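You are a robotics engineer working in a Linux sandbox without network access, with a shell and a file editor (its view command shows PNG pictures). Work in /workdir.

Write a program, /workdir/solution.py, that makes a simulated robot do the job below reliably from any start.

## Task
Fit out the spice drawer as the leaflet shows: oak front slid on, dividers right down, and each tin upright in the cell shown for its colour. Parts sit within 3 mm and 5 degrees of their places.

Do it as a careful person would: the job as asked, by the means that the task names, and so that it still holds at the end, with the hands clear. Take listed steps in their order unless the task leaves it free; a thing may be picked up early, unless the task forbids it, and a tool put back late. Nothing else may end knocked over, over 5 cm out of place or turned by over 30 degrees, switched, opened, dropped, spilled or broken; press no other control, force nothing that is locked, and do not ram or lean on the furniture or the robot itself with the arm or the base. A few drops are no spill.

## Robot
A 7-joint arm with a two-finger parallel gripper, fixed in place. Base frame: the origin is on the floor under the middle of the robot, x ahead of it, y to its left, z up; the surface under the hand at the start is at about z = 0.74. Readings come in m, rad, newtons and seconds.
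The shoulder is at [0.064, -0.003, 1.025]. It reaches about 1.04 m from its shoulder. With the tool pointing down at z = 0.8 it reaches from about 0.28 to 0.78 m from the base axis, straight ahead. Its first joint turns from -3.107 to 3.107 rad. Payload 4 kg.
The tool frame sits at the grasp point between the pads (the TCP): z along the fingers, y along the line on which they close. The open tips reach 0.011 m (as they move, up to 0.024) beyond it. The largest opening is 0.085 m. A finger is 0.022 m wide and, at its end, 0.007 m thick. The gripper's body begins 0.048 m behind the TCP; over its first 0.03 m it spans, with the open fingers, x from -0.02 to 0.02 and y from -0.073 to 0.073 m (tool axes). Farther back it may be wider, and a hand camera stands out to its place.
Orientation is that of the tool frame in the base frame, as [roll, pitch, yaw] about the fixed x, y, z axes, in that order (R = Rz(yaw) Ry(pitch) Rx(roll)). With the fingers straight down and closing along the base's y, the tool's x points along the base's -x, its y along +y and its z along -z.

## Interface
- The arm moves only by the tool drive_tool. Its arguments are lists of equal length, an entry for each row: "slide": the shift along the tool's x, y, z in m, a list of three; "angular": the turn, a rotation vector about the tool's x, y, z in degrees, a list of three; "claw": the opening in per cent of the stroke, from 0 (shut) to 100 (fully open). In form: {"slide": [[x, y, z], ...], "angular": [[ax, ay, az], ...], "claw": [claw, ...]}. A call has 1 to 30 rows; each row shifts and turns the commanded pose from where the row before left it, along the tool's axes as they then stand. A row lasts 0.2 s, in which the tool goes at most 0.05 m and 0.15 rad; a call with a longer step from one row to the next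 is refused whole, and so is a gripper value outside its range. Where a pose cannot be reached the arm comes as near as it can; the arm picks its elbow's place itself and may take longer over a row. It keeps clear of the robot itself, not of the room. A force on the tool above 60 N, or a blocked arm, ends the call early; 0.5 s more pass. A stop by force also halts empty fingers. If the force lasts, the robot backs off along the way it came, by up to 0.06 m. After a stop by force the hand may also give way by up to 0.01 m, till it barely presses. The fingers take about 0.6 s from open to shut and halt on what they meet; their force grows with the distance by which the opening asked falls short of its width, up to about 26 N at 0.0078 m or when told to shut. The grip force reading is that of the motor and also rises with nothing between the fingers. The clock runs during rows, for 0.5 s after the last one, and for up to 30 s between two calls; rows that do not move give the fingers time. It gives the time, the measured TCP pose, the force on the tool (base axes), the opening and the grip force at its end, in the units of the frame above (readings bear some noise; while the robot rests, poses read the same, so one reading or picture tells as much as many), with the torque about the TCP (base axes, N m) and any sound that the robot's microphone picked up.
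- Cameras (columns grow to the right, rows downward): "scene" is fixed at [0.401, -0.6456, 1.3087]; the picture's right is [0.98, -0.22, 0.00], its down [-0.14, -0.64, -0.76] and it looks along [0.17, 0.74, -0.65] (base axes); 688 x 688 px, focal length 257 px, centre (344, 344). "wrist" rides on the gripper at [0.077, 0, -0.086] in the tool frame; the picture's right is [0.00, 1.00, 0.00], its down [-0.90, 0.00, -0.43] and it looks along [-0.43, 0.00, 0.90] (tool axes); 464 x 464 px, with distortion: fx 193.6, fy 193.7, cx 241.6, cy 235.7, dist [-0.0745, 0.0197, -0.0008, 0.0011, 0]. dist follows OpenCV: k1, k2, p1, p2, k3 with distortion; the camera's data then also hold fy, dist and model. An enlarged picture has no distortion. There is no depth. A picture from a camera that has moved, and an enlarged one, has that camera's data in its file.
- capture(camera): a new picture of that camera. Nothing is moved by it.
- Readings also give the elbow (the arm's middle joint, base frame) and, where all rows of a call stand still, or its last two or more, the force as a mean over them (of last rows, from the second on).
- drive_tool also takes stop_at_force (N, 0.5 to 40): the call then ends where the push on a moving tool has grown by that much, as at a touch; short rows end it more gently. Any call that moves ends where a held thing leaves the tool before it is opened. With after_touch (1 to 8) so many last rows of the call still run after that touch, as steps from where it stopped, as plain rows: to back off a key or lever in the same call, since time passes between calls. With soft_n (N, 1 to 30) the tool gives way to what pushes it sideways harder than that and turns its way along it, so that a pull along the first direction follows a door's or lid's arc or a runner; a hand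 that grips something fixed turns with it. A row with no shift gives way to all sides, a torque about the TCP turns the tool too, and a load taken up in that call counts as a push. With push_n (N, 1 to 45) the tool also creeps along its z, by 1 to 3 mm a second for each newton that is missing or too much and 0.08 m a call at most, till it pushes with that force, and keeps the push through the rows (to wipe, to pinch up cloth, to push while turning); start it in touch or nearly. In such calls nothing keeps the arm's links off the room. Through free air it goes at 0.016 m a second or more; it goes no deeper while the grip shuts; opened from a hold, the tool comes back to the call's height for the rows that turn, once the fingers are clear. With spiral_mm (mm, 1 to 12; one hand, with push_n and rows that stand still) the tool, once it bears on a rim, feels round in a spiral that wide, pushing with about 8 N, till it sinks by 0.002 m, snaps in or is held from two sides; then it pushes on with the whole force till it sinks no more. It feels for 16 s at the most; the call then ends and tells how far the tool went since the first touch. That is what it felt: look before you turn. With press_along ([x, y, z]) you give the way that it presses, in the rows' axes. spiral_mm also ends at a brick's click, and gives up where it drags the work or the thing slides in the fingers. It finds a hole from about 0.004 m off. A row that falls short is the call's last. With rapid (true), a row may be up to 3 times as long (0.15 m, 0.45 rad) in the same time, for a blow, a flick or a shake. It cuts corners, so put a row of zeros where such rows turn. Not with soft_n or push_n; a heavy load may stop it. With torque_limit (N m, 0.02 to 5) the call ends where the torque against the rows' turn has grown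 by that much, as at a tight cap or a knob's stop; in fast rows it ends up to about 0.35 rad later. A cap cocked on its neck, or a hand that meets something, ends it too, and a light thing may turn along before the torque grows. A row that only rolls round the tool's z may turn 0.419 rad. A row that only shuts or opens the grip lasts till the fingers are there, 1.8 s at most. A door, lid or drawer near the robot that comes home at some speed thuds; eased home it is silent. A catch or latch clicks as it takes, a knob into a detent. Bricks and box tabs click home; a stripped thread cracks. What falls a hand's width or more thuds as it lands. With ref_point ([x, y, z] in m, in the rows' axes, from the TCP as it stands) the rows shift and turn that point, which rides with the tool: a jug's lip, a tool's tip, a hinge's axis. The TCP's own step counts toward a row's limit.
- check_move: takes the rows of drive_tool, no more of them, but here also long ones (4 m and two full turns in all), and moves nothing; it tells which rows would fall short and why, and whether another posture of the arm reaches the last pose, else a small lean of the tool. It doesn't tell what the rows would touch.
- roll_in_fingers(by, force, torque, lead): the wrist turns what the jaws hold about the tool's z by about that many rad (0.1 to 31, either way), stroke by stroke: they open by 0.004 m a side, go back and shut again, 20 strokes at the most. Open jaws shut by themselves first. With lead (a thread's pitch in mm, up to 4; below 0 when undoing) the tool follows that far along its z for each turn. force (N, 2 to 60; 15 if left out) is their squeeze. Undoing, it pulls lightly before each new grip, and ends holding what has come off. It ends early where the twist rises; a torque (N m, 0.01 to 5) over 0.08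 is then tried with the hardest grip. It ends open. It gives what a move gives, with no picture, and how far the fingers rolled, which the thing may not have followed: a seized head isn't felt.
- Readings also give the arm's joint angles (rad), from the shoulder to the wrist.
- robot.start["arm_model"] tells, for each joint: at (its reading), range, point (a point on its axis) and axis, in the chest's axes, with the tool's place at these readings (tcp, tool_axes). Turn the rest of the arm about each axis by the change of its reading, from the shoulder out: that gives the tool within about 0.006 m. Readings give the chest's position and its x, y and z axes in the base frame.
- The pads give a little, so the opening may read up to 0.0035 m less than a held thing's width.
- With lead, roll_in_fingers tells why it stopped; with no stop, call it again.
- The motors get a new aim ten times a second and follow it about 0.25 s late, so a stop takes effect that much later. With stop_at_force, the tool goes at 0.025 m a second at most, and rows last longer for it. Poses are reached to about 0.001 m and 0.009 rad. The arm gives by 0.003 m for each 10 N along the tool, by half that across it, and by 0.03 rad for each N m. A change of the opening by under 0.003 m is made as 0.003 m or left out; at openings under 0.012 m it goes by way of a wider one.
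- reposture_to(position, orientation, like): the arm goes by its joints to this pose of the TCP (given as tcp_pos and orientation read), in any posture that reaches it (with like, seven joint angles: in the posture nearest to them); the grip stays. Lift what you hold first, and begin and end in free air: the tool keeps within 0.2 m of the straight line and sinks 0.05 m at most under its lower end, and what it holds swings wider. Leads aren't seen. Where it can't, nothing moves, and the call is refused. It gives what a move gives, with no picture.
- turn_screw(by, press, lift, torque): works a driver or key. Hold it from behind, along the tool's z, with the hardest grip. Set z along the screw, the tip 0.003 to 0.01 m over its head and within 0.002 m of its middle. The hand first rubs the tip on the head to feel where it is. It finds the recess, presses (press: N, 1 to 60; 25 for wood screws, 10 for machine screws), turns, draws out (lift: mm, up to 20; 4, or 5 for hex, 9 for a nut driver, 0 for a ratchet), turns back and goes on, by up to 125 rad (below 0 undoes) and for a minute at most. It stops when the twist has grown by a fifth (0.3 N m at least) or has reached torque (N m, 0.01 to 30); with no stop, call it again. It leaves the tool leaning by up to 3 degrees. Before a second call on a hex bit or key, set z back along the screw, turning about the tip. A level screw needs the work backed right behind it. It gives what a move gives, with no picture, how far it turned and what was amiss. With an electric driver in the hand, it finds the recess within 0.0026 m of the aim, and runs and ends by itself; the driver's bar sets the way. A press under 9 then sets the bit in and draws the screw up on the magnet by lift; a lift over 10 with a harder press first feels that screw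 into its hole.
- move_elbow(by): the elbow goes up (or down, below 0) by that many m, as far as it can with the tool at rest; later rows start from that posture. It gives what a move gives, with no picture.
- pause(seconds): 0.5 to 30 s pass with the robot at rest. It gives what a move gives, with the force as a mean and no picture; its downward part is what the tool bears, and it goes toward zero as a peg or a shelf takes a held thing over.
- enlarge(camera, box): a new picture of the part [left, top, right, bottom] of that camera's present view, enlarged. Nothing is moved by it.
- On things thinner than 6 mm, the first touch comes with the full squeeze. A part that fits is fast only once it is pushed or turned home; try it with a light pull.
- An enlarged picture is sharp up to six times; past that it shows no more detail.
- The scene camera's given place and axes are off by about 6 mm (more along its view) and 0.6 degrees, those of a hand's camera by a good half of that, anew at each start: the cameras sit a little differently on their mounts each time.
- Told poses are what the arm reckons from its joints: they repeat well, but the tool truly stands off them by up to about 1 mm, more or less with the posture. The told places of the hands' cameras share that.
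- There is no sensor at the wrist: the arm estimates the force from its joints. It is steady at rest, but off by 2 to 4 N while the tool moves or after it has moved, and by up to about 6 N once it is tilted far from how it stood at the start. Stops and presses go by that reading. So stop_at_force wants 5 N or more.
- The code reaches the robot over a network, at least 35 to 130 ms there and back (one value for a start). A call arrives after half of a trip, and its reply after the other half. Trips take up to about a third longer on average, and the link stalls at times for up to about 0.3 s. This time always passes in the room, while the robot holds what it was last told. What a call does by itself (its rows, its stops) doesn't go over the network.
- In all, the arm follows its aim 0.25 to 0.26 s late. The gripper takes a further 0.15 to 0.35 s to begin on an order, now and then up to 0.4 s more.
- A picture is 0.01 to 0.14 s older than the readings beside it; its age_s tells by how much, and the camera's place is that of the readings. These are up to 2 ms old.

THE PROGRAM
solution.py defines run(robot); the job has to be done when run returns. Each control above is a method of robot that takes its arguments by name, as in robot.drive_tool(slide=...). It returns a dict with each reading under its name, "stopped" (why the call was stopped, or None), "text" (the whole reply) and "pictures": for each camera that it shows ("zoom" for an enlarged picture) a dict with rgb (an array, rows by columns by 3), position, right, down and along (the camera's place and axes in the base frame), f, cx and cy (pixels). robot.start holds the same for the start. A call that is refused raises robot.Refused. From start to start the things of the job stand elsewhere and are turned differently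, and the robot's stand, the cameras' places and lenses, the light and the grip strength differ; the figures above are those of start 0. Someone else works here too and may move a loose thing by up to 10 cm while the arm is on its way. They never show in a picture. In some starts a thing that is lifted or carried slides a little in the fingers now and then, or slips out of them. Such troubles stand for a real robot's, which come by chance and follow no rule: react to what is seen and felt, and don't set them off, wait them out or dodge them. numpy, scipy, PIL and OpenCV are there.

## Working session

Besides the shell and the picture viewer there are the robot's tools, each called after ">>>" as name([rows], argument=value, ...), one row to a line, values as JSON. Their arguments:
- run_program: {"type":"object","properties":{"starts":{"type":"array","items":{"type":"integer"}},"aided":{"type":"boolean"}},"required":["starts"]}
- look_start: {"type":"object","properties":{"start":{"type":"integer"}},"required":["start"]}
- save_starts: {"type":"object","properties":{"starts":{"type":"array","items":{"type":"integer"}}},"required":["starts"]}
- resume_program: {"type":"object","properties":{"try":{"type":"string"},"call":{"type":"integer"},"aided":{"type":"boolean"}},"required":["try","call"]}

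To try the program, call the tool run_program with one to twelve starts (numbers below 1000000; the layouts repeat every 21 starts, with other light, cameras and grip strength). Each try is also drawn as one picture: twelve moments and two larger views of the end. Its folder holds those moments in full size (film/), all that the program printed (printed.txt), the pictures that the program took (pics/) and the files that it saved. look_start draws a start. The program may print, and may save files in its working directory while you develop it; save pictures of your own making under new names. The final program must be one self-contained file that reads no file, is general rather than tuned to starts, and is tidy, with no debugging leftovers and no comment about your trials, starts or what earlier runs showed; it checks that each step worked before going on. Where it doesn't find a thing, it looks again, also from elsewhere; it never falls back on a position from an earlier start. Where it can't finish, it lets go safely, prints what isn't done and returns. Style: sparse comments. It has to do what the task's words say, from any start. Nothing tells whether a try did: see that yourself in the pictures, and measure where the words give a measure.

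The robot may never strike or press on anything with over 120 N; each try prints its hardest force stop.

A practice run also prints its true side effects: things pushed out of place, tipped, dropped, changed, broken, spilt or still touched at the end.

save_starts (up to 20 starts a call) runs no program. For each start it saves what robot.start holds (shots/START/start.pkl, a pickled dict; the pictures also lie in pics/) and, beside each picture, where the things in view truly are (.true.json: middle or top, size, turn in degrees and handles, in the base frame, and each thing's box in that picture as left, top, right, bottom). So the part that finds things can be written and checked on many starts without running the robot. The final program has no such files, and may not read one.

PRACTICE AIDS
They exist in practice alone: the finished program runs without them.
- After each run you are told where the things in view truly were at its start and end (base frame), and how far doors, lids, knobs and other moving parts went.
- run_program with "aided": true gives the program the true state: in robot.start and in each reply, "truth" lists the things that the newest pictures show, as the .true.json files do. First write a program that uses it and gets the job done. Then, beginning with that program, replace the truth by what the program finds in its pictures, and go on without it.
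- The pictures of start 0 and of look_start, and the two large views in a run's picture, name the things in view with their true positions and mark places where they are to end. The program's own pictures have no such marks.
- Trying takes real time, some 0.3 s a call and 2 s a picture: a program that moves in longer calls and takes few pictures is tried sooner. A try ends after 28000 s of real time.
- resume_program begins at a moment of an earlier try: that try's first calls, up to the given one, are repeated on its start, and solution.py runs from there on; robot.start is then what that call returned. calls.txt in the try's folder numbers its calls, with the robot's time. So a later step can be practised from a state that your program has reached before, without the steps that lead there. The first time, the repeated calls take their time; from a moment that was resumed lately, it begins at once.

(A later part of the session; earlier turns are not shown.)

```bash
cd /workdir; cat src/c_cam.py src/d_fit.py
```

```text
def camera_pose(picture):
    axes = np.array([picture['right'], picture['down'], picture['along']]).T
    return frame(picture['position'], Rotation.from_matrix(axes).as_matrix())


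class Shot:
    """An enlarged wrist picture, with the hand and what it holds masked out."""

    def __init__(self, picture, eye, width):
        self.eye, self.told = eye, camera_pose(picture)
        self.rgb = np.asarray(picture['rgb'], np.float32)
        self.size = np.array(self.rgb.shape[1::-1])
        self.f, self.centre = picture['f'], np.array([picture['cx'], picture['cy']]) - 0.5
        self.smooth = cv2.GaussianBlur(self.rgb, (0, 0), 0.7)
        self.tone = np.log(self.smooth + 60) * 160
        self.tool = self.told @ inv(eye.mount)
        self.free = np.ones(self.rgb.shape[:2], np.uint8)
        for part in hand_parts(width)[:-2]:
            self.hide(apply(self.tool, part))

    @property
    def pose(self):
        return self.told @ self.eye.offset

    def pixels(self, points):
        q = apply(inv(self.pose), points)
        return q[..., :2] / np.maximum(q[..., 2:], 0.004) * self.f + self.centre

    def hide(self, points):
        hull = cv2.convexHull(np.clip(self.pixels(points), -2e4, 2e4).astype(np.int32))
        cv2.fillConvexPoly(self.free, hull, 0)
        cv2.polylines(self.free, [hull], True, 0, int(self.f / 35) + 2)

    def shows(self, uv):
        inside = ((uv > 3) & (uv < self.size - 4)).all(-1)
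        u, v = np.moveaxis(np.clip(uv, 0, self.size - 1).astype(int), -1, 0)
        return inside & (self.free[v, u] > 0)

    def sample(self, image, uv):
        uv = uv.astype(np.float32)
        return cv2.remap(image, uv[..., 0], uv[..., 1], cv2.INTER_LINEAR, borderMode=cv2.BORDER_REPLICATE)


class Eye:
    """The wrist camera; offset is where it truly sits relative to its told place."""

    def __init__(self, robot, arm):
        self.robot, self.arm = robot, arm
        self.lens = robot.start['pictures']['wrist']
        self.mount = inv(arm.pose) @ camera_pose(self.lens)
        self.offset = np.eye(4)

    def look(self, points=None):
        """A picture enlarged to the part of the view that holds these points."""
        lens, size = self.lens, self.lens['rgb'].shape[0]
        low, high = np.zeros(2), np.full(2, size)
        if points is not None:
            q = apply(inv(self.arm.pose @ self.mount), points)
            xy = q[:, :2] / np.maximum(q[:, 2:], 0.02)
            r2 = np.minimum((xy ** 2).sum(1, keepdims=True), 2.5)
            uv = xy * (1 + lens['dist'][0] * r2 + lens['dist'][1] * r2 ** 2) * lens['f'] + [lens['cx'], lens['cy']]
            low, high = np.clip(uv.min(0) - 8, 0, size), np.clip(uv.max(0) + 8, 0, size)
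        side = int(max((high - low).max(), size / 5))
        left, top = np.clip((low + high - side) / 2, 0, size - side).astype(int).tolist()
        reply = self.robot.enlarge(camera='wrist', box=[left, top, left + side, top + side])
        record(reply, self)  # DEV
        return Shot(reply['pictures']['zoom'], self, self.arm.width)


class Shape:
    """Points along a part's edges, each with its direction and the normals of the faces that show it."""

    def __init__(self, size, lines, spacing):
        rows = []
        for a, b, *faces in lines:
            a, b = np.array(a, float), np.array(b, float)
            count = max(2, int(np.linalg.norm(b - a) / spacing))
            for s in (np.arange(count) + 0.75) / (count + 0.5):
                rows.append([a + s * (b - a), unit(b - a), faces[0], faces[-1]])
        rows = np.array(rows)
        self.size, self.points, self.along, self.faces = size, rows[:, 0], rows[:, 1], rows[:, 2:]

    def corners(self, margin=0.0):
        return box_corners(self.size * [-0.5, -0.5, -1] - margin, self.size * [0.5, 0.5, 0] + margin)

    def hull(self):
        return self.corners()

    def outline(self):
        top = (np.abs(self.points[:, 2]) < 1e-6) & (np.abs(self.along[:, 2]) < 1e-6)
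        return self.points[top], self.along[top]

    def seen(self, viewer):
        return (np.einsum('ij,ikj->ik', unit(viewer - self.points), self.faces) > 0.08).any(1)

    def edges(self, viewer):
        seen = self.seen(viewer)
        return self.points[seen], self.along[seen]


class OpenBox(Shape):
    def seen(self, viewer):
        rays = viewer - self.points
        at_rim = self.points[:, :2] - rays[:, :2] * self.points[:, 2:] / rays[:, 2:]
        room = self.size[:2] / 2 - WALL + 1e-4
        inside = (np.abs(self.points[:, :2]) < room).all(1)
        return super().seen(viewer) & (~inside | (np.abs(at_rim) < room).all(1))


class Cylinder(Shape):
    """A tin with rounded rims, of which so much shows below its top."""

    def __init__(self, showing, rounding=0.0006):
        angles = np.arange(40) * 2 * np.pi / 40
        self.out = np.stack([np.cos(angles), np.sin(angles), 0 * angles], 1)
        self.size, self.showing = TIN, showing
        self.points, self.along = self.out * TIN[0] / 2, np.cross(Z, self.out)
        self.rims = [self.out * (TIN[0] / 2 - rounding) - depth * Z for depth in (rounding, TIN[2] - rounding)]

    def hull(self):
        return np.vstack([self.points, self.points - TIN[2] * Z])

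    def edges(self, viewer):
        radius, distance = TIN[0] / 2, np.linalg.norm(viewer[:2])
        facing = self.out @ viewer > radius
        top = facing | (viewer[2] > 0)
        foot = (facing | (viewer[2] < -TIN[2])) & (self.showing >= TIN[2])
        points, along = [self.rims[0][top], self.rims[1][foot]], [self.along[top], self.along[foot]]
        if distance > 1.5 * radius:
            depths = np.arange(0.004, self.showing - 0.003, 0.005)
            for angle in np.arctan2(viewer[1], viewer[0]) + np.array([1, -1]) * np.arccos(radius / distance):
                points.append(radius * np.array([np.cos(angle), np.sin(angle), 0]) - np.outer(depths, Z))
                along.append(np.tile(Z, (len(depths), 1)))
        return np.vstack(points), np.vstack(along)


def mirrored(lines, axes):
    for axis in axes:
        lines = lines + [[np.array(v, float) * (1 - 2 * axis) for v in line] for line in lines]
    return lines


def drawer_shape():
    """Its x points to the end with the dovetail rails."""
    (a, b), h, g, deep = DRAWER[:2] / 2, DRAWER[2], 0.0034, 0.004
    c, d = a - WALL, b - WALL
    lines = [[(0, b, 0), (a, b, 0), Z], [(a, 0, 0), (a, b, 0), Z], [(c, g, 0), (c, d, 0), Z],
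             [(c, g, 0), (c + deep, g, 0), Z], [(c, g, -0.001), (c, g, -0.045), -X],
             [(a, b, 0), (a, b, -h), X, Y], [(0, d, 0), (GROOVES[2] - g, d, 0), Z]]
    for x in GROOVES[2:]:
        lines += [[(x + g, d, 0), (min(x + PITCH - g, c), d, 0), Z], [(x - g, d + deep, 0), (x + g, d + deep, 0), Z]]
        for side in (x - g, x + g):
            lines += [[(side, d, 0), (side, d + deep, 0), Z], [(side, d, -0.001), (side, d, -0.045), -Y]]
    return OpenBox(DRAWER, mirrored(lines, (X, Y)), 0.004)


def rails_shape():
    x, lines = DRAWER[0] / 2 + 0.007, []
    for y in (0.0322, 0.0478):
        lines.append([(x, y, -0.007), (x, y, -DRAWER[2]), X])
    lines += [[(x, 0.033, -DRAWER[2]), (x, 0.047, -DRAWER[2]), X], [(x - 0.001, 0.034, -0.004), (x - 0.001, 0.046, -0.004), Z]]
    return Shape(DRAWER, mirrored(lines, (Y,)), 0.003)


def rack_shape():
    a, b = RACK[:2] / 2
    return Shape(RACK, mirrored([[(0, b, 0), (a, b, 0), Z], [(a, 0, 0), (a, b, 0), Z]], (X, Y)), 0.004)


def front_marks():
    """The dovetail grooves are in the front's +y face, the finger pull in the other."""
    b, h, (pull, _, deep) = FRONT[1] / 2, FRONT[2], PULL
    lines = [[(0.034, b, -0.036), (0.046, b, -0.036), Y]] + [[(x, b, -0.036), (x, b, -h), Y] for x in (0.034, 0.046)]
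    return mirrored(lines + [[(pull / 2, -b, 0), (pull / 2, -b, -deep), -Y], [(0, -b, -deep), (pull / 2, -b, -deep), -Y]], (X,))


def front_shape():
    (a, b), h, pull, back = FRONT[:2] / 2, FRONT[2], PULL[0] / 2, PULL[1] - FRONT[1] / 2
    lines = [[(0, b, 0), (a, b, 0), Z, Y], [(a, b, 0), (a, -b, 0), Z, X], [(pull, -b, 0), (a, -b, 0), Z, -Y],
             [(pull, -b, 0), (pull, back, 0), Z], [(0, back, 0), (pull, back, 0), Z, -Y],
             [(a, b, 0), (a, b, -h), X, Y], [(a, -b, 0), (a, -b, -h), X, -Y],
             [(0, b, -h), (a, b, -h), Y, -Z], [(0, -b, -h), (a, -b, -h), -Y, -Z], [(a, b, -h), (a, -b, -h), X, -Z]]
    return Shape(FRONT, mirrored(lines, (X,)) + front_marks(), 0.003)


def divider_marks(slots):
    """The long divider's slots are open at the top, a short one's single slot at the bottom."""
    b, h, g = LONG[1] / 2, LONG[2], 0.0034
    lines = [[(x + s * g, b, -0.004 if x else 0.004 - h), (x + s * g, b, -h / 2), Y] for x in slots for s in (-1, 1) if x + s * g > 0]
    return mirrored(lines, (X, Y))


def divider_shape(size, slots, showing):
    """A divider of which so much shows below its top."""
    (a, b), h, mouth = size[:2] / 2, size[2], 0.005
    ends = [0] + [x + s * mouth for x in slots for s in (-1, 1) if x] + [a]
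    lines = [[(x0, b, 0), (x1, b, 0), Z, Y] for x0, x1 in zip(ends[::2], ends[1::2])]
    lines += [[(x, 0, 0), (x, b, 0), Z] for x in ends[1:]]
    if showing:
        lines += [[(a, b, 0), (a, b, -showing), X, Y]]
    if showing >= h:
        lines += [[(0, b, -h), (a, b, -h), Y, -Z], [(a, 0, -h), (a, b, -h), X, -Z]]
    return Shape(size, mirrored(lines, (X, Y)) + divider_marks([x for x in slots if showing >= (h / 2 if x else h)]), 0.003)


def edge_field(image):
    """Per pixel, a bounded edge strength with twice the direction of the edge's normal as its phase."""
    gx, gy = cv2.Sobel(image, -1, 1, 0, scale=1 / 8), cv2.Sobel(image, -1, 0, 1, scale=1 / 8)
    tensor = np.dstack([(gx * gx - gy * gy).sum(2), 2 * (gx * gy).sum(2)])
    power = np.linalg.norm(tensor, axis=2, keepdims=True)
    return tensor / (power + 1e-6) * power / (power + 6 * np.sqrt(power) + 12)


def plane_field(shots, area, height, cell):
    """The shots' mean edge field on a level plane, with the plane's points."""
    xs, ys = np.arange(area[0], area[1], cell), np.arange(area[2], area[3], cell)
    grid = np.dstack([*np.meshgrid(xs, ys), np.full((len(ys), len(xs)), height)])
    total, weights = 0, 0
    for shot in shots:
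        uv = shot.pixels(grid)
        rays = shot.pose[:3, 3] - grid
        shows = cv2.erode(shot.shows(uv).astype(np.uint8), np.ones((3, 3), np.uint8))
        weight = (shows * unit(rays)[..., 2] ** 3).astype(np.float32)[..., None]
        blur = cell * shot.f / rays[0, 0, 2] / 2.5
        tone = cv2.GaussianBlur(shot.tone, (0, 0), blur) if blur > 0.6 else shot.tone
        total, weights = total + edge_field(shot.sample(tone, uv)) * weight, weights + weight
    return cv2.GaussianBlur(total / (weights + 0.25), (0, 0), 0.6), grid


def balance(along):
    """Weights for edge points that keep the long edges from outvoting the short ones."""
    group = np.abs(along).argmax(1)
    weights = np.bincount(group)[group] ** -0.6
    return weights / weights.sum()


def search(shots, shape, area, height, yaws, count, cell=0.002, apart=0.02):
    """The level poses at which the shape's top outline matches best."""
    points, along = shape.outline()
    half = int(np.linalg.norm(points[:, :2], axis=1).max() / cell) + 2
    pad = half * cell
    field, grid = plane_field(shots, np.add(area, [-pad, pad, -pad, pad]), height, cell)
    spectrum = fft2(field[..., 0] + 1j * field[..., 1], [next_fast_len(n) for n in grid.shape[:2]])
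    grid = grid[half:-half, half:-half]
    best, best_yaw = np.full(grid.shape[:2], -1, np.float32), np.zeros(grid.shape[:2])
    for yaw in yaws:
        cols, rows = (apply(frame(turn=yaw * Z), points)[:, :2] / cell + half).T
        phase = -np.exp(2j * (np.arctan2(along[:, 1], along[:, 0]) + yaw)) * balance(along)
        kernel = np.zeros(spectrum.shape, np.complex64)
        for dr, dc in itertools.product((0, 1), repeat=2):
            share = np.abs(1 - dr - rows % 1) * np.abs(1 - dc - cols % 1)
            np.add.at(kernel, (rows.astype(int) + dr, cols.astype(int) + dc), phase * share)
        score = ifft2(spectrum * fft2(kernel).conj()).real[:len(best), :best.shape[1]]
        best_yaw[score > best] = yaw
        best = np.maximum(best, score).astype(np.float32)
    poses = []
    for _ in range(count):
        row, col = np.unravel_index(best.argmax(), best.shape)
        if best[row, col] <= 0:
            break
        poses.append(frame(grid[row, col], best_yaw[row, col] * Z))
        cv2.circle(best, (int(col), int(row)), int(apart / cell), -1, -1)
    return poses


def sift(shots, shape, turns, shifts, count, blur=0.0025):
    """Tries each of the poses in turns at each of the shifts; gives the best shift of the best few."""
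    scores = np.zeros((len(turns), len(shifts)))
    for shot in shots:
        middle = turns[0][:3, 3] + shifts.mean(0)
        if not shot.shows(shot.pixels(middle + box_corners((-0.04, -0.04, 0), (0.04, 0.04, 0)))).any():
            continue
        field = edge_field(shot.tone) * shot.free[..., None]
        field = cv2.GaussianBlur(field, (0, 0), blur * shot.f / np.linalg.norm(middle - shot.pose[:3, 3]))
        moves = (shifts @ shot.pose[:3, :3]).astype(np.float32).T[:, :, None]
        for score, pose in zip(scores, turns):
            seen = inv(shot.pose) @ pose
            points, along = shape.edges(inv(seen)[:3, 3])
            chosen = np.searchsorted(np.cumsum(balance(along)), np.arange(0.5, 48) / 48)
            q, along = apply(seen, points[chosen]), along[chosen] @ seen[:3, :3].T
            way = along[:, :2] - q[:, :2] / q[:, 2:] * along[:, 2:]
            phase = -(way @ [1, 1j]) ** 2 / ((way ** 2).sum(1) + 0.1) / len(q)
            x, y, z = moves + q.T.astype(np.float32)[:, None]
            zoom = np.float32(shot.f) / np.maximum(z, 0.004)
            values = cv2.remap(field, x * zoom + np.float32(shot.centre[0]), y * zoom + np.float32(shot.centre[1]), cv2.INTER_LINEAR)
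            score += values.reshape(len(shifts), -1) @ np.c_[phase.real, phase.imag].ravel().astype(np.float32)
    return [frame(shifts[scores[k].argmax()]) @ turns[k] for k in np.argsort(-scores.max(1))[:count]]


def project_edges(shot, shape, pose):
    """The edge points that the shot shows: place and direction on the part; pixel, normal and pixels per metre."""
    points, along = shape.edges(apply(inv(pose), shot.pose[:3, 3]))
    uv = shot.pixels(apply(pose, points))
    step = shot.pixels(apply(pose, points + 1e-4 * along)) - uv
    scale = shot.f / np.maximum(apply(inv(shot.pose) @ pose, points)[:, 2], 0.004)
    keep = shot.shows(uv) & (np.linalg.norm(step, axis=1) > 0.2e-4 * scale)
    return points[keep], along[keep], uv[keep], unit(step[keep])[:, ::-1] * [1, -1], scale[keep]


def without(shot, things):
    """A copy of the shot with the edges of these things masked out."""
    masked = copy.copy(shot)
    masked.free = shot.free.copy()
    for thing in things:
        _, _, uv, _, scale = project_edges(shot, thing.shape, thing.pose)
        for centre, radius in zip(np.round(uv).astype(int).tolist(), np.ceil(0.002 * scale).astype(int).tolist()):
            cv2.circle(masked.free, centre, radius, 0, -1)
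    return masked


def nearest_edges(shot, uv, normals, reach):
    """For each point, how far along its normal the picture's edge lies, and how much to trust that."""
    steps = np.arange(-np.ceil(reach) - 1.5, np.ceil(reach) + 1.6, 0.5)
    line = uv[:, None] + steps[:, None] * normals[:, None]
    sideways = normals[:, None, ::-1] * [1, -1]
    strips = np.array([shot.sample(shot.smooth, line + k * sideways) for k in (-2, 0, 2)])
    profile = strips.mean(0)
    slope = np.linalg.norm(profile[:, 2:] - profile[:, :-2], axis=2)
    across = np.linalg.norm(strips[2] - strips[0], axis=2)[:, 2:-2] / 4
    left, middle, right = slope[:, :-2], slope[:, 1:-1], slope[:, 2:]
    strength = np.clip(middle - 2 * across - 1.5, 0, None) * (middle >= left) * (middle >= right)
    trust = strength / (strength + 4)
    k = (np.sqrt(strength) * np.exp(-(steps[2:-2] / reach) ** 2)).argmax(1)
    left, middle, right, trust = (a[np.arange(len(uv)), k] for a in (left, middle, right, trust))
    return steps[2:-2][k] + np.clip(0.25 * (left - right) / np.minimum(left - 2 * middle + right, -1e-6), -0.5, 0.5), trust


def fit(shots, shape, pose, slack, reaches=(0.004, 0.002, 0.001, 0.001), calibrate=None):
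    """Pulls the pose onto the pictures' edges; slack is its leeway along and about its own axes.

    Given the pose as each shot alone shows it (calibrate), the camera's offset is solved for too.
    """
    eye, start = shots[0].eye, pose
    alone, calibrate = calibrate, calibrate is not None
    prior = np.r_[slack, np.array([0.003] * 3 + [0.006] * 3) if calibrate else np.zeros(6)].clip(1e-7) ** -2
    for reach in reaches:
        found = []
        for shot, guess in zip(shots, alone or [pose] * len(shots)):
            points, _, uv, normals, scale = project_edges(shot, shape, guess)
            if len(points) >= 6:
                pixels = np.clip(reach * np.median(scale), 1.5, 30)
                shift, trust = nearest_edges(shot, uv, normals, pixels)
                found.append((shot, points, uv + shift[:, None] * normals, normals, trust, max(pixels / 3, 0.5)))
        widths, alone = (30, 10, 4, 2, 1) if alone else (1, 1, 1), None
        for width in widths:
            hessian = np.diag(prior)
            moved = inv(start) @ pose
            gradient = prior * np.r_[moved[:3, 3], rotvec(moved), eye.offset[:3, 3], rotvec(eye.offset)] * np.repeat([1, calibrate], 6)
            for shot, points, targets, normals, trust, spread in found:
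                seen = inv(shot.pose) @ pose
                q = apply(seen, points)
                miss = ((shot.pixels(apply(pose, points)) - targets) * normals).sum(1)
                pull = np.c_[normals, -(normals * q[:, :2]).sum(1) / q[:, 2]] * shot.f / q[:, 2:]
                own = pull @ seen[:3, :3]
                jacobian = np.c_[own, np.cross(points, own), -pull, -np.cross(q, pull)]
                weight = trust / (1 + (miss / spread / width) ** 2) ** 2 / (3 * spread) ** 2
                hessian += jacobian.T @ (jacobian * weight[:, None])
                gradient += jacobian.T @ (weight * miss)
            change = -np.linalg.solve(hessian, gradient)
            pose = pose @ frame(change[:3], change[3:6])
            if calibrate:
                eye.offset = eye.offset @ frame(change[6:9], change[9:])
    return pose


def support(shots, shape, pose):
    """How well the pictures bear out the shape's edges, 0 to 1; each direction of edge has its say."""
    total, count = np.zeros(3), np.zeros(3)
    for shot in shots:
        points, along, uv, normals, scale = project_edges(shot, shape, pose)
        if len(points) >= 6:
            near = max(0.8, 0.0005 * np.median(scale))
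            shift, trust = nearest_edges(shot, uv, normals, 2 * near)
            group = np.abs(along).argmax(1)
            total += np.bincount(group, trust * np.exp(-0.5 * (shift / near) ** 2), 3)
            count += np.bincount(group, minlength=3)
    say = np.sqrt(count)
    return float(np.exp(say @ np.log(total / (count + 3) + 0.03) / say.sum())) if count.any() else 0.0


def best_fit(shots, shape, poses, slack, **options):
    """The best supported of these poses once fitted, and its support."""
    fits = [fit(shots, shape, pose, slack, **options) for pose in poses]
    return max(((pose, support(shots, shape, pose)) for pose in fits), key=lambda f: f[1], default=(None, 0.0))
```

```bash
cd /workdir; cat src/e_parts.py
```

```text
ON_TABLE = (0.01, 0.01, 0.0005, 0, 0, 0.1)
ANY_WAY = (0.01, 0.01, 0.01, 0.3, 0.3, 0.1)
DRAWER_SHAPE, RAILS_SHAPE, RACK_SHAPE = drawer_shape(), rails_shape(), rack_shape()

# Shapes as they show when stored, in full and when seated; the edges that tell which way round a board is;
# the top's height in store; the turns to search; the support in far views that needs no closer look.
Kind = namedtuple('Kind', 'name stored whole seated marks height yaws sure')


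def divider_kind(name, size, slots, turn, sure):
    shapes = [divider_shape(size, slots, showing) for showing in (0.028, size[2], 0)]
    marks = Shape(size, divider_marks(slots), 0.002)
    return Kind(name, *shapes, marks, TABLE + RACK_FLOOR + size[2], np.arange(0, 180, turn) * DEG, sure)


FRONT_KIND = Kind('oak front', *[front_shape()] * 3, Shape(FRONT, front_marks(), 0.002),
                  TABLE + FRONT[2], np.arange(0, 360, 3) * DEG, 0.4)
LONG_KIND = divider_kind('long divider', LONG, GROOVES[2:], 1, 0.47)
SHORT_KIND = divider_kind('short divider', SHORT, [0], 2, 0.58)
TIN_KIND = Kind('tin', Cylinder(TIN[2]), Cylinder(TIN[2]), Cylinder(0.03), None, TABLE + TIN[2], [0.0], 0.4)
KINDS = TIN_KIND, FRONT_KIND, LONG_KIND, SHORT_KIND

# The leaflet's two rows, each from the rear to the front; a tin's colour in shade, daylight and sun.
TINTS = {
    'cinnamon': ((72, 47, 32), (150, 99, 63), (200, 155, 115)),
    'paprika': ((98, 43, 34), (178, 77, 60), (240, 165, 148)),
    'turmeric': ((150, 118, 41), (216, 186, 68), (242, 230, 150)),
    'thyme': ((52, 68, 40), (101, 130, 80), (176, 205, 150)),
    'cloves': ((38, 36, 31), (72, 65, 55), (130, 122, 108)),

    'ginger': ((122, 68, 34), (204, 128, 60), (248, 190, 130)),
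    'poppy seed': ((46, 54, 72), (82, 101, 136), (147, 178, 222)),
    'mace': ((122, 74, 67), (200, 137, 137), (244, 190, 195)),
    'nutmeg': ((145, 130, 110), (210, 203, 188), (238, 233, 224)),
    'juniper': ((82, 57, 78), (142, 102, 148), (226, 178, 220)),
}

# A part's place in the drawer, the height above it at which it enters, and the turns that fit as well.
Step = namedtuple('Step', 'name kind place entry turns tint')


def leaflet_steps():
    floor = FLOOR - DRAWER[2]
    front = frame(((DRAWER[0] + FRONT[1]) / 2 + 0.0011, 0, FRONT[2] - DRAWER[2] + 0.001), np.pi / 2 * Z)
    steps = [Step('oak front', FRONT_KIND, front, 0.055, [0], None),
             Step('long divider', LONG_KIND, frame((0, 0, floor + LONG[2])), -floor, [0, 180], None)]
    for k, x in enumerate(GROOVES):
        place = frame((x, 0, floor + SHORT[2]), np.pi / 2 * Z)
        steps.append(Step(f'short divider {k + 1}', SHORT_KIND, place, -floor, [0, 180], None))
    for k, spice in enumerate(TINTS):
        place = frame(((k % 5 - 2) * PITCH, (0.5 - k // 5) * PITCH, floor + TIN[2]))
        steps.append(Step(f'{spice} tin', TIN_KIND, place, TIN[2], [45, 135, -45, -135], k))
    return steps


def tint_votes(shot, pose):
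    """For a tin's lid and wall, how badly each tint explains the pixels; the pixels' weight comes last."""
    knots = np.array([[np.multiply(tint[0], 0.6), *tint, (255, 255, 255)] for tint in TINTS.values()])
    share = np.linspace(0, 1, 8, endpoint=False)[:, None]
    ramps = (knots[:, :-1, None] * (1 - share) + knots[:, 1:, None] * share).reshape(len(TINTS), -1, 3)
    usual = np.repeat([0.1, 0.5, 0.3, 0.1], 8) / 8
    viewer, out, radius = apply(inv(pose), shot.pose[:3, 3]), TIN_KIND.whole.out, TIN[0] / 2
    facing = out[out @ viewer - radius > 0.2 * np.linalg.norm(viewer)]
    votes = np.zeros((2, len(TINTS) + 1))
    for row, rings in zip(votes, ([out[:len(out) * int(unit(viewer)[2] > 0.2)] * r for r in (0.014, 0.019)],
                                  [facing * radius - depth * Z for depth in (0.008, 0.014, 0.02, 0.026)])):
        uv = shot.pixels(apply(pose, np.vstack(rings)))
        uv = uv[shot.shows(uv)]
        if len(uv):
            colours = shot.sample(shot.rgb, uv[None])[0]
            apart = ((np.log(colours + 25)[:, None, None] - np.log(ramps + 25)) ** 2).sum(-1)
            likely = (1 + apart / 0.0075) ** -3 @ usual
            weight = np.clip((255 - colours.min(1)) / 80, 0.02, 1)
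            row[:] = *-weight @ np.log(likely / (likely.sum(1, keepdims=True) + 1e-3) + 0.02), weight.sum()
    return votes


def lettering(shots, pose):
    """How clearly a line of thin strokes crosses the end of a tin that the pose takes for its lid; None if that doesn't show."""
    span = np.linspace(-0.02, 0.02, 81)
    disc = np.dstack([*np.meshgrid(span, span), np.zeros((81, 81))])
    kernel, marks = cv2.getStructuringElement(cv2.MORPH_ELLIPSE, (7, 7)), []
    for shot in shots:
        uv = shot.pixels(apply(pose, disc))
        if unit(apply(inv(pose), shot.pose[:3, 3]))[2] > 0.35 and shot.shows(uv[15:-15, 15:-15]).all():
            lid = np.log(shot.sample(shot.smooth, uv) + 15).mean(2)
            strokes = cv2.morphologyEx(lid, cv2.MORPH_CLOSE, kernel) - cv2.morphologyEx(lid, cv2.MORPH_OPEN, kernel)
            bars = [cv2.warpAffine(strokes, cv2.getRotationMatrix2D((40, 40), angle, 1), (81, 81))[37:44, 12:69].mean(0)
                    for angle in range(0, 180, 6)]
            lows = np.percentile(bars, 25, axis=1)
            marks.append(lows.max() - np.median(lows))
    return max(marks, default=None)


def resting(shape, position, turn):
    """A part turned that way, with its middle over the position and its lowest point at that height."""
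    pose = frame(turn=turn[:3, :3]) @ frame(shape.size[2] / 2 * Z)
    return frame(position - apply(pose, shape.hull())[:, 2].min() * Z) @ pose


def attitudes(kind):
    """The ways in which a part may lie or lean, but for turning it over."""
    if kind is TIN_KIND:
        angles = [(yaw, lean, 0) for lean in np.arange(0, 91, 15) * DEG
                  for yaw in np.linspace(0, 2 * np.pi, int(24 * np.sin(lean)) + 1, endpoint=False)]
    else:
        step = 0.016 / kind.whole.size[0]
        angles = lattice(np.arange(0, np.pi, step), (0, step, -step), np.arange(-75, 91, 15) * DEG)
    return list(Rotation.from_euler('ZYX', angles).as_matrix())


class Part:
    def __init__(self, kind, pose, shape=None):
        self.kind, self.pose, self.shape = kind, pose, shape or kind.stored
        self.size, self.votes = self.shape.size, np.zeros((2, len(TINTS) + 1))

    def corners(self, margin=0.0):
        return apply(self.pose, self.shape.corners(margin))

    def hull(self):
        return apply(self.pose, self.shape.hull())

    def middle(self):
        return apply(self.pose, -self.size[2] / 2 * Z)

    def tipped(self):
        return tilt(self.pose) > 3 * DEG

    def flipped(self, axis):
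        return turned_about(self.pose, self.middle(), np.pi * self.pose[:3, :3] @ axis)

    def distance(self, points):
        q = np.abs(apply(inv(self.pose), points) + self.size[2] / 2 * Z)
        if self.kind is TIN_KIND:
            q = np.stack([np.hypot(q[..., 0], q[..., 1]), q[..., 2]], -1) - self.size[1:] / 2
        else:
            q = q - self.size / 2
        return np.linalg.norm(q.clip(0), axis=-1) + q.max(-1).clip(None, 0)

    def body(self):
        """Points all through the part."""
        axes = [np.linspace(-half, half, int(half / 0.005) + 2) for half in self.size / 2]
        points = apply(self.pose, lattice(*axes) - self.size[2] / 2 * Z)
        return points[self.distance(points) < 1e-4]

    def learn_tint(self, shots):
        self.votes += sum(tint_votes(shot, self.pose) for shot in shots)

    def tint_costs(self):
        return (self.votes[:, :-1] / (self.votes[:, -1:] + 10)).sum(0)


class Scene:
    """Looks about and keeps track of the drawer, the loose parts and the steps that are done.

    part is the one in the hand and held its pose in the tool frame; lost are parts as they were last known.
    """

    def __init__(self, robot):
        self.robot, self.arm = robot, Arm(robot)
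        self.eye = Eye(robot, self.arm)
        self.todo, self.done = leaflet_steps(), []
        self.drawer = self.rack = self.part = self.held = None
        self.loose, self.lost, self.examined = [], [], []

    def seat(self, step):
        return Part(step.kind, self.drawer.pose @ step.place, step.kind.seated)

    def things(self):
        things = self.loose + [self.drawer, self.rack] + [self.seat(step) for step in self.done]
        return [thing for thing in things if thing and thing is not self.part]

    def clearance(self, points, skip=None):
        """How far the points stay from the table, the leaflet at its back and the things; and from which thing.

        The heights of table and rack are well known, so they need less of a margin.
        """
        room = [(min(points[:, 2].min() - TABLE + 0.008, (0.85 + 0.5 * (points[:, 2] - TABLE) - points[:, 0]).min()), None)]
        room += [(thing.distance(points + 0.008 * Z * (thing is self.rack)).min(), thing) for thing in self.things()
                 if thing is not skip and thing.distance(points[:1])[0] < 0.35]
        return min(room, key=lambda r: r[0])

    def high(self, tool):
        """The same tool pose, at the height for passing over everything."""
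        top = max([TABLE + FLOOR + TIN[2]] + [part.hull()[:, 2].max() for part in self.loose if part is not self.part])
        lowest = apply(tool, hand_points(0.0))[:, 2].min()
        if self.part:
            lowest = min(lowest, apply(tool @ self.held, self.part.shape.hull())[:, 2].min())
        return raised(tool, max(top + 0.017 - lowest, 0))

    def way_to(self, tool):
        here = self.high(self.arm.aim)
        return [here] * int(here[2, 3] - self.arm.aim[2, 3] > 0.002) + [self.high(p) for p in self.arm.path(here, self.high(tool), 0.038)]

    def view_from(self, camera, yaw, lean=0.0):
        pose = tool_down((0, 0, 0), yaw, lean)
        return frame(camera - apply(pose, self.eye.mount[:3, 3])) @ pose

    def survey(self, shift=0.0):
        arm, shots = self.arm, []
        ys = np.array([-0.5, -0.2, 0.1, 0.4]) + shift
        ys = ys[::-1] if arm.pose[1, 3] > 0 else ys
        arm.go(self.high(arm.aim), width=0.085, wait=1)
        for x, y in [(0.47, y) for y in ys] + [(0.66 - abs(shift), y * 0.9) for y in ys[::-1]]:
            pose = self.view_from(np.array([x, y, TABLE + 0.44]), 0.0, 12 * DEG)
            (arm.go if shots else arm.unwind)(pose)
            tag('survey')  # DEV
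            shots.append(self.eye.look(apply(arm.pose @ self.eye.mount, [[-0.75, -1.15, 1], [0.75, 0.3, 1]])))
        return shots

    def look_round(self, part, margin=0.03):
        """Close pictures of a part from three sides; of a tipped tin, two of them show its ends."""
        azimuth, shots = self.arm.azimuth(part.pose), []
        sides, top = np.array([-110, 0, 110]) * DEG, max(part.hull()[:, 2].max(), TABLE + 0.05)
        out = 0.17 if abs(part.pose[2, 0]) > 0.5 else 0.1
        if part.kind is TIN_KIND and part.tipped():
            end = wrap(np.arctan2(*part.pose[1::-1, 2]) - azimuth + np.pi / 2, np.pi) - np.pi / 2
            sides, out = np.clip(end + np.array([0, 90, 180]) * DEG, -160 * DEG, 160 * DEG), 0.17
        above = np.r_[part.middle()[:2], top + 0.18]
        for yaw in azimuth + sides:
            views = [self.view_from(above + r * np.array([np.cos(yaw), np.sin(yaw), 0]), yaw) for r in (out, 0.1, 0.05)]
            view = next((v for v in views if np.hypot(*v[:2, 3]) > 0.3 and self.arm.spare_reach(v) > -0.03), views[1])
            self.arm.go(*self.way_to(view), width=0.085)
            tag('round ' + part.kind.name)  # DEV
            shots.append(self.eye.look(part.corners(margin)))
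        return shots

    def hide_seated(self, shots):
        for shot, step in itertools.product(shots, self.done):
            if step.kind is TIN_KIND or step.kind is FRONT_KIND:
                shot.hide(self.seat(step).hull())
        return shots

    def find_drawer(self, shots):
        """Finds the drawer; the first time, its close views also calibrate the camera."""
        height, known = TABLE + DRAWER[2], self.drawer
        area = around(known.pose, 0.13) if known else AREA
        poses = search(shots, DRAWER_SHAPE, area, height, np.arange(0, 180, 2) * DEG, 4, cell=0.003)
        pose, score = best_fit(shots, DRAWER_SHAPE, poses + ([known.pose] if known else []), ON_TABLE)
        log('drawer far', pose[:3, 3], round(score, 2))  # DEV
        if known and gap(pose, known.pose) < 0.003 and abs(wrap(heading(pose) - heading(known.pose), np.pi)) < DEG:
            return
        if score < 0.15:
            raise Trouble('the drawer is not to be seen')
        pose = pose @ frame(turn=np.pi * Z * (pose[0, 1] < 0))
        close, alone = [], []
        for x, y, z, yaw in ((-0.07, 0.03, 0.2, 90), (-0.15, 0, 0.17, 180), (0.07, 0.03, 0.2, 90), (0.19, 0, 0.17, 0)):
            self.arm.go(self.view_from(apply(pose, [x, y, z]), heading(pose) + yaw * DEG))
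            tag('drawer')  # DEV
            in_view = box_corners((max(x - 0.17, -0.17), -0.075, 0), (min(x + 0.17, 0.17), 0.075, 0))
            close.append(self.eye.look(apply(pose, in_view)))
        for shot in close:
            yaws = heading(pose) + np.array([-1, 0, 1]) * DEG
            guesses = search([shot], DRAWER_SHAPE, around(pose, 0.025), height, yaws, 4, cell=0.0015, apart=0.005)
            alone.append(best_fit([shot], DRAWER_SHAPE, guesses + [pose], (0.01, 0.01, 0.005, 0.01, 0.01, 0.03))[0])
        alone += [fit([shot], DRAWER_SHAPE, pose, ON_TABLE) for shot in shots]
        pose = fit(close + shots, DRAWER_SHAPE, raised(pose, height - pose[2, 3]), (0.01, 0.01, 0, 0, 0, 0.05),
                   (0.001, 0.002, 0.001, 0.001), None if self.done else alone)
        log('drawer', pose[:3, 3], heading(pose) / DEG, [round(support([s], DRAWER_SHAPE, pose), 2) for s in close], 'cal', self.eye.offset[:3, 3] * 1e3, rotvec(self.eye.offset) / DEG)  # DEV
        if support(close, DRAWER_SHAPE, pose) < (0.2 if self.done else 0.4):
            raise Trouble('the drawer is not to be made out')
        ends = [pose, pose @ frame(turn=np.pi * Z)]
        rank = (lambda end: end[:3, 0] @ known.pose[:3, 0]) if self.done else (lambda end: support(close, RAILS_SHAPE, end))
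        self.drawer = Part(None, max(ends, key=rank), DRAWER_SHAPE)

    def missing(self, kind):
        return sum(step.kind is kind for step in self.todo) - sum(part.kind is kind for part in self.loose)

    def is_free(self, part):
        """Whether the part's middle lies clear of all that is known already."""
        middle = apply(part.pose, np.outer([-0.25, 0, 0.25], X) * part.size - 0.004 * Z)
        return all(thing.distance(middle).min() > 0.002 for thing in self.things())

    def find(self, shots, kind, area):
        """Adds the missing parts of a kind that stand as they are stored."""
        poses = search(shots, kind.stored, area, kind.height, kind.yaws, self.missing(kind) + 8)
        stances = [frame()]
        if self.rack and kind.whole.size[1] < 0.01:
            # A divider that has dropped may lean in its slot, or stand on the rack beside it.
            stances += [frame(turn=8 * DEG * X), frame(turn=-8 * DEG * X), frame((RACK[2] - RACK_FLOOR) * Z)]

        def standing(shots, pose):
            pose, score = best_fit(shots, kind.stored, [raised(pose, kind.height - pose[2, 3]) @ s for s in stances], ON_TABLE)
            return frame(pose[:3, 3], heading(pose) * Z), score

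        fits = [standing(shots, pose) for pose in poses]
        parts, scores = [Part(kind, pose) for pose, _ in fits], [score for _, score in fits]
        log('find', kind.name, np.round(scores, 2))  # DEV
        spare = 3
        for k in np.argsort(np.arange(len(parts)) * 0.02 - scores):
            part, score, seen = parts[k], scores[k], shots
            if self.missing(kind) and spare and score > kind.sure / 2.5 and self.is_free(part):
                if score < kind.sure:
                    close = self.look_round(part)
                    part.pose, score = standing(close, part.pose)
                    seen = shots + close
                    log('closer', kind.name, part.pose[:3, 3], round(scores[k], 2), round(score, 2))  # DEV
                if score < 0.7 * kind.sure:
                    spare -= 1
                    continue
                if kind is TIN_KIND:
                    part.learn_tint(seen)
                self.loose.append(part)

    def squared(self, shots, part):
        """The part's pose and support if it is taken to rest squarely on the table or on the rack."""
        shape, up = part.kind.whole, part.pose[2, :3]
        own = np.round(up / np.abs(up).max() / 1.99)
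        turn = frame(turn=np.cross(part.pose[:3, :3] @ own, Z)) @ part.pose
        turn = frame(turn=np.cross(turn[:3, :3] @ own, Z)) @ turn
        poses = [resting(shape, np.r_[part.middle()[:2], TABLE + level], turn) for level in (0, RACK[2])]
        poses = [pose for pose in poses if np.abs(apply(pose, shape.hull()) - part.hull()).max() < 0.01]
        return best_fit(shots, shape, poses, np.r_[0.01 * (own == 0), 0.1 * (own != 0)])

    def part_near(self, shots, former, reach):
        """The part of that kind that shows best near the former one, whichever way it lies or leans, and its support."""
        kind, shape, span = former.kind, former.kind.whole, np.arange(-reach, reach + 0.001, 0.005)
        things = [thing for thing in self.things() if thing is not former]
        shots, spot = [without(shot, things) for shot in shots], np.r_[former.middle()[:2], TABLE]
        shifts = lattice(span, span, (0.002, 0.016, 0.055, 0.093))
        shifts = shifts[np.min([thing.distance(spot + shifts) for thing in things], axis=0) < np.where(shifts[:, 2] < 0.02, 1, 0.04)]
        turns = [resting(shape, spot, turn) for turn in attitudes(kind) + [former.pose]]
        poses = [fit(shots, shape, pose, ANY_WAY, (0.008, 0.004, 0.002, 0.001)) for pose in sift(shots, shape, turns, shifts, 16)]
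        part = Part(kind, max(poses + [fit(shots, shape, former.pose, ANY_WAY)], key=lambda pose: support(shots, shape, pose)), shape)
        if kind is TIN_KIND:
            ends = [part.pose, part.flipped(Y)]
            marks = [lettering(shots, end) for end in ends]
            part.pose = ends[np.argmax([0.025 + 0.002 * end[2, 2] if mark is None else mark for end, mark in zip(ends, marks)])]
        else:
            part.pose = max((part.flipped(axis) for axis in (0 * X, X, Y, Z)), key=lambda pose: support(shots, kind.marks, pose))
        part.pose, score = best_fit(shots, shape, [part.pose], ANY_WAY, reaches=(0.002, 0.001))
        pose, square = self.squared(shots, part)
        log('near', kind.name, part.middle(), round(heading(part.pose) / DEG), round(tilt(part.pose) / DEG), 'support %.2f square %.2f' % (score, square), kind.marks and round(support(shots, kind.marks, part.pose), 2))  # DEV
        if square > 0.75 * score:
            part.pose, score = pose, max(square, score)
        if kind.marks:
            score = min(score, 2 * support(shots, kind.marks, part.pose))
        return part, score * all(thing.distance(part.middle()) > shape.size[1] / 4 for thing in things if thing.kind)

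    def examine(self, part):
        """Looks closely at a part that is not as it was stored, to see how it lies; False if it isn't there."""
        shots = self.look_round(part, 0.04)
        found, score = self.part_near(shots, part, 0.04)
        if score > 0.3:
            part.pose, part.shape = found.pose, found.shape
            if part.kind is TIN_KIND:
                part.learn_tint(shots)
        return score > 0.3

    def find_fallen(self, shots):
        """Adds missing parts that have fallen, searching where parts were lost, and for tins all over the table."""
        spots = lattice(np.arange(0.4, 0.9, 0.15), np.arange(-0.525, 0.55, 0.15), [TIN_KIND.height])
        places = [part for part in self.lost if self.is_free(part)] + [Part(TIN_KIND, frame(spot)) for spot in spots]
        for former in places:
            while self.missing(former.kind):
                part, score = self.part_near(shots, former, 0.08 if former.kind is TIN_KIND else 0.1)
                if score < 0.3 and former.kind is not TIN_KIND:
                    part, score = self.part_near(self.look_round(former, 0.08), former, 0.1)
                if score < 0.3 or not self.examine(part):
                    break
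                self.loose.append(part)

    def find_rack(self):
        """The long divider is stored in the rack's last row, the short ones in the other two."""
        long, shorts = ([part.pose for part in self.loose if part.kind is kind] for kind in (LONG_KIND, SHORT_KIND))
        if long and shorts and not self.rack:
            side = np.sign(apply(inv(long[0]), shorts[0][:3, 3])[1])
            self.rack = Part(None, long[0] @ frame((0, side * 0.038, TABLE + RACK[2] - long[0][2, 3])), RACK_SHAPE)

    def take_stock(self):
        """Finds the drawer and all that is still to go in, looking again from elsewhere for what is missing."""
        self.lost += [part for part in self.loose if part not in self.lost]
        self.loose, shots = [], []
        for shift in (0.0, -0.12):
            shots += self.survey(shift)
            self.find_drawer(shots)
            for kind in filter(self.missing, KINDS):
                near = self.rack or next((part for part in self.loose if part.kind is LONG_KIND), None)
                self.find(shots, kind, around(near.pose, 0.25) if near and kind is SHORT_KIND else AREA)
            self.find_rack()
            self.find_fallen(shots)
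            if not any(map(self.missing, KINDS)):
                break
        self.lost = [part for part in self.lost if self.missing(part.kind) and self.is_free(part)]
        for p in self.loose: log('  part', p.kind.name, p.pose[:3, 3], round(heading(p.pose) / DEG, 1), round(tilt(p.pose) / DEG), list(TINTS)[p.tint_costs().argmin()] if p.kind is TIN_KIND else '')  # DEV

    def notice(self, shot, pose):
        """Checks that no tin stands near the pose that wasn't there before."""
        shape = TIN_KIND.stored
        for guess in search([shot], shape, around(pose, 0.12), TIN_KIND.height, [0.0], 4):
            tin = Part(TIN_KIND, fit([shot], shape, guess, ON_TABLE))
            if (support([shot], shape, tin.pose) > 0.33 and self.is_free(tin)
                    and all(gap(tin.pose, other) > 0.01 for other in self.examined)):
                self.examined.append(tin.pose)
                log('noticed', tin.pose[:3, 3], support([shot], shape, tin.pose))  # DEV
                raise Trouble('a tin has been moved')

    def choose_tin(self, step, parts):
        """The tin that the step needs, by the best match of all their colours."""
        tints, looked = [other.tint for other in self.todo if other.kind is TIN_KIND], []
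        column = tints.index(step.tint)
        while True:
            # Spare rows stand for tins that were not found.
            costs = np.array([part.tint_costs()[tints] for part in parts] + [[5.0] * len(tints)] * self.missing(TIN_KIND))
            rows, columns = linear_sum_assignment(costs)
            best, total = rows[columns == column][0], costs[rows, columns].sum()
            costs[best, column] = 1e3
            rows, columns = linear_sum_assignment(costs)
            doubtful = [k for k in (best, rows[columns == column][0]) if k < len(parts) and k not in looked]
            log('choose', step.name, 'margin', round(costs[rows, columns].sum() - total, 1))  # DEV
            if costs[rows, columns].sum() - total > 3.5 or not doubtful:
                return parts[best] if best < len(parts) else None
            looked.append(doubtful[0])
            parts[doubtful[0]].learn_tint(self.look_round(parts[doubtful[0]], 0.0))
```

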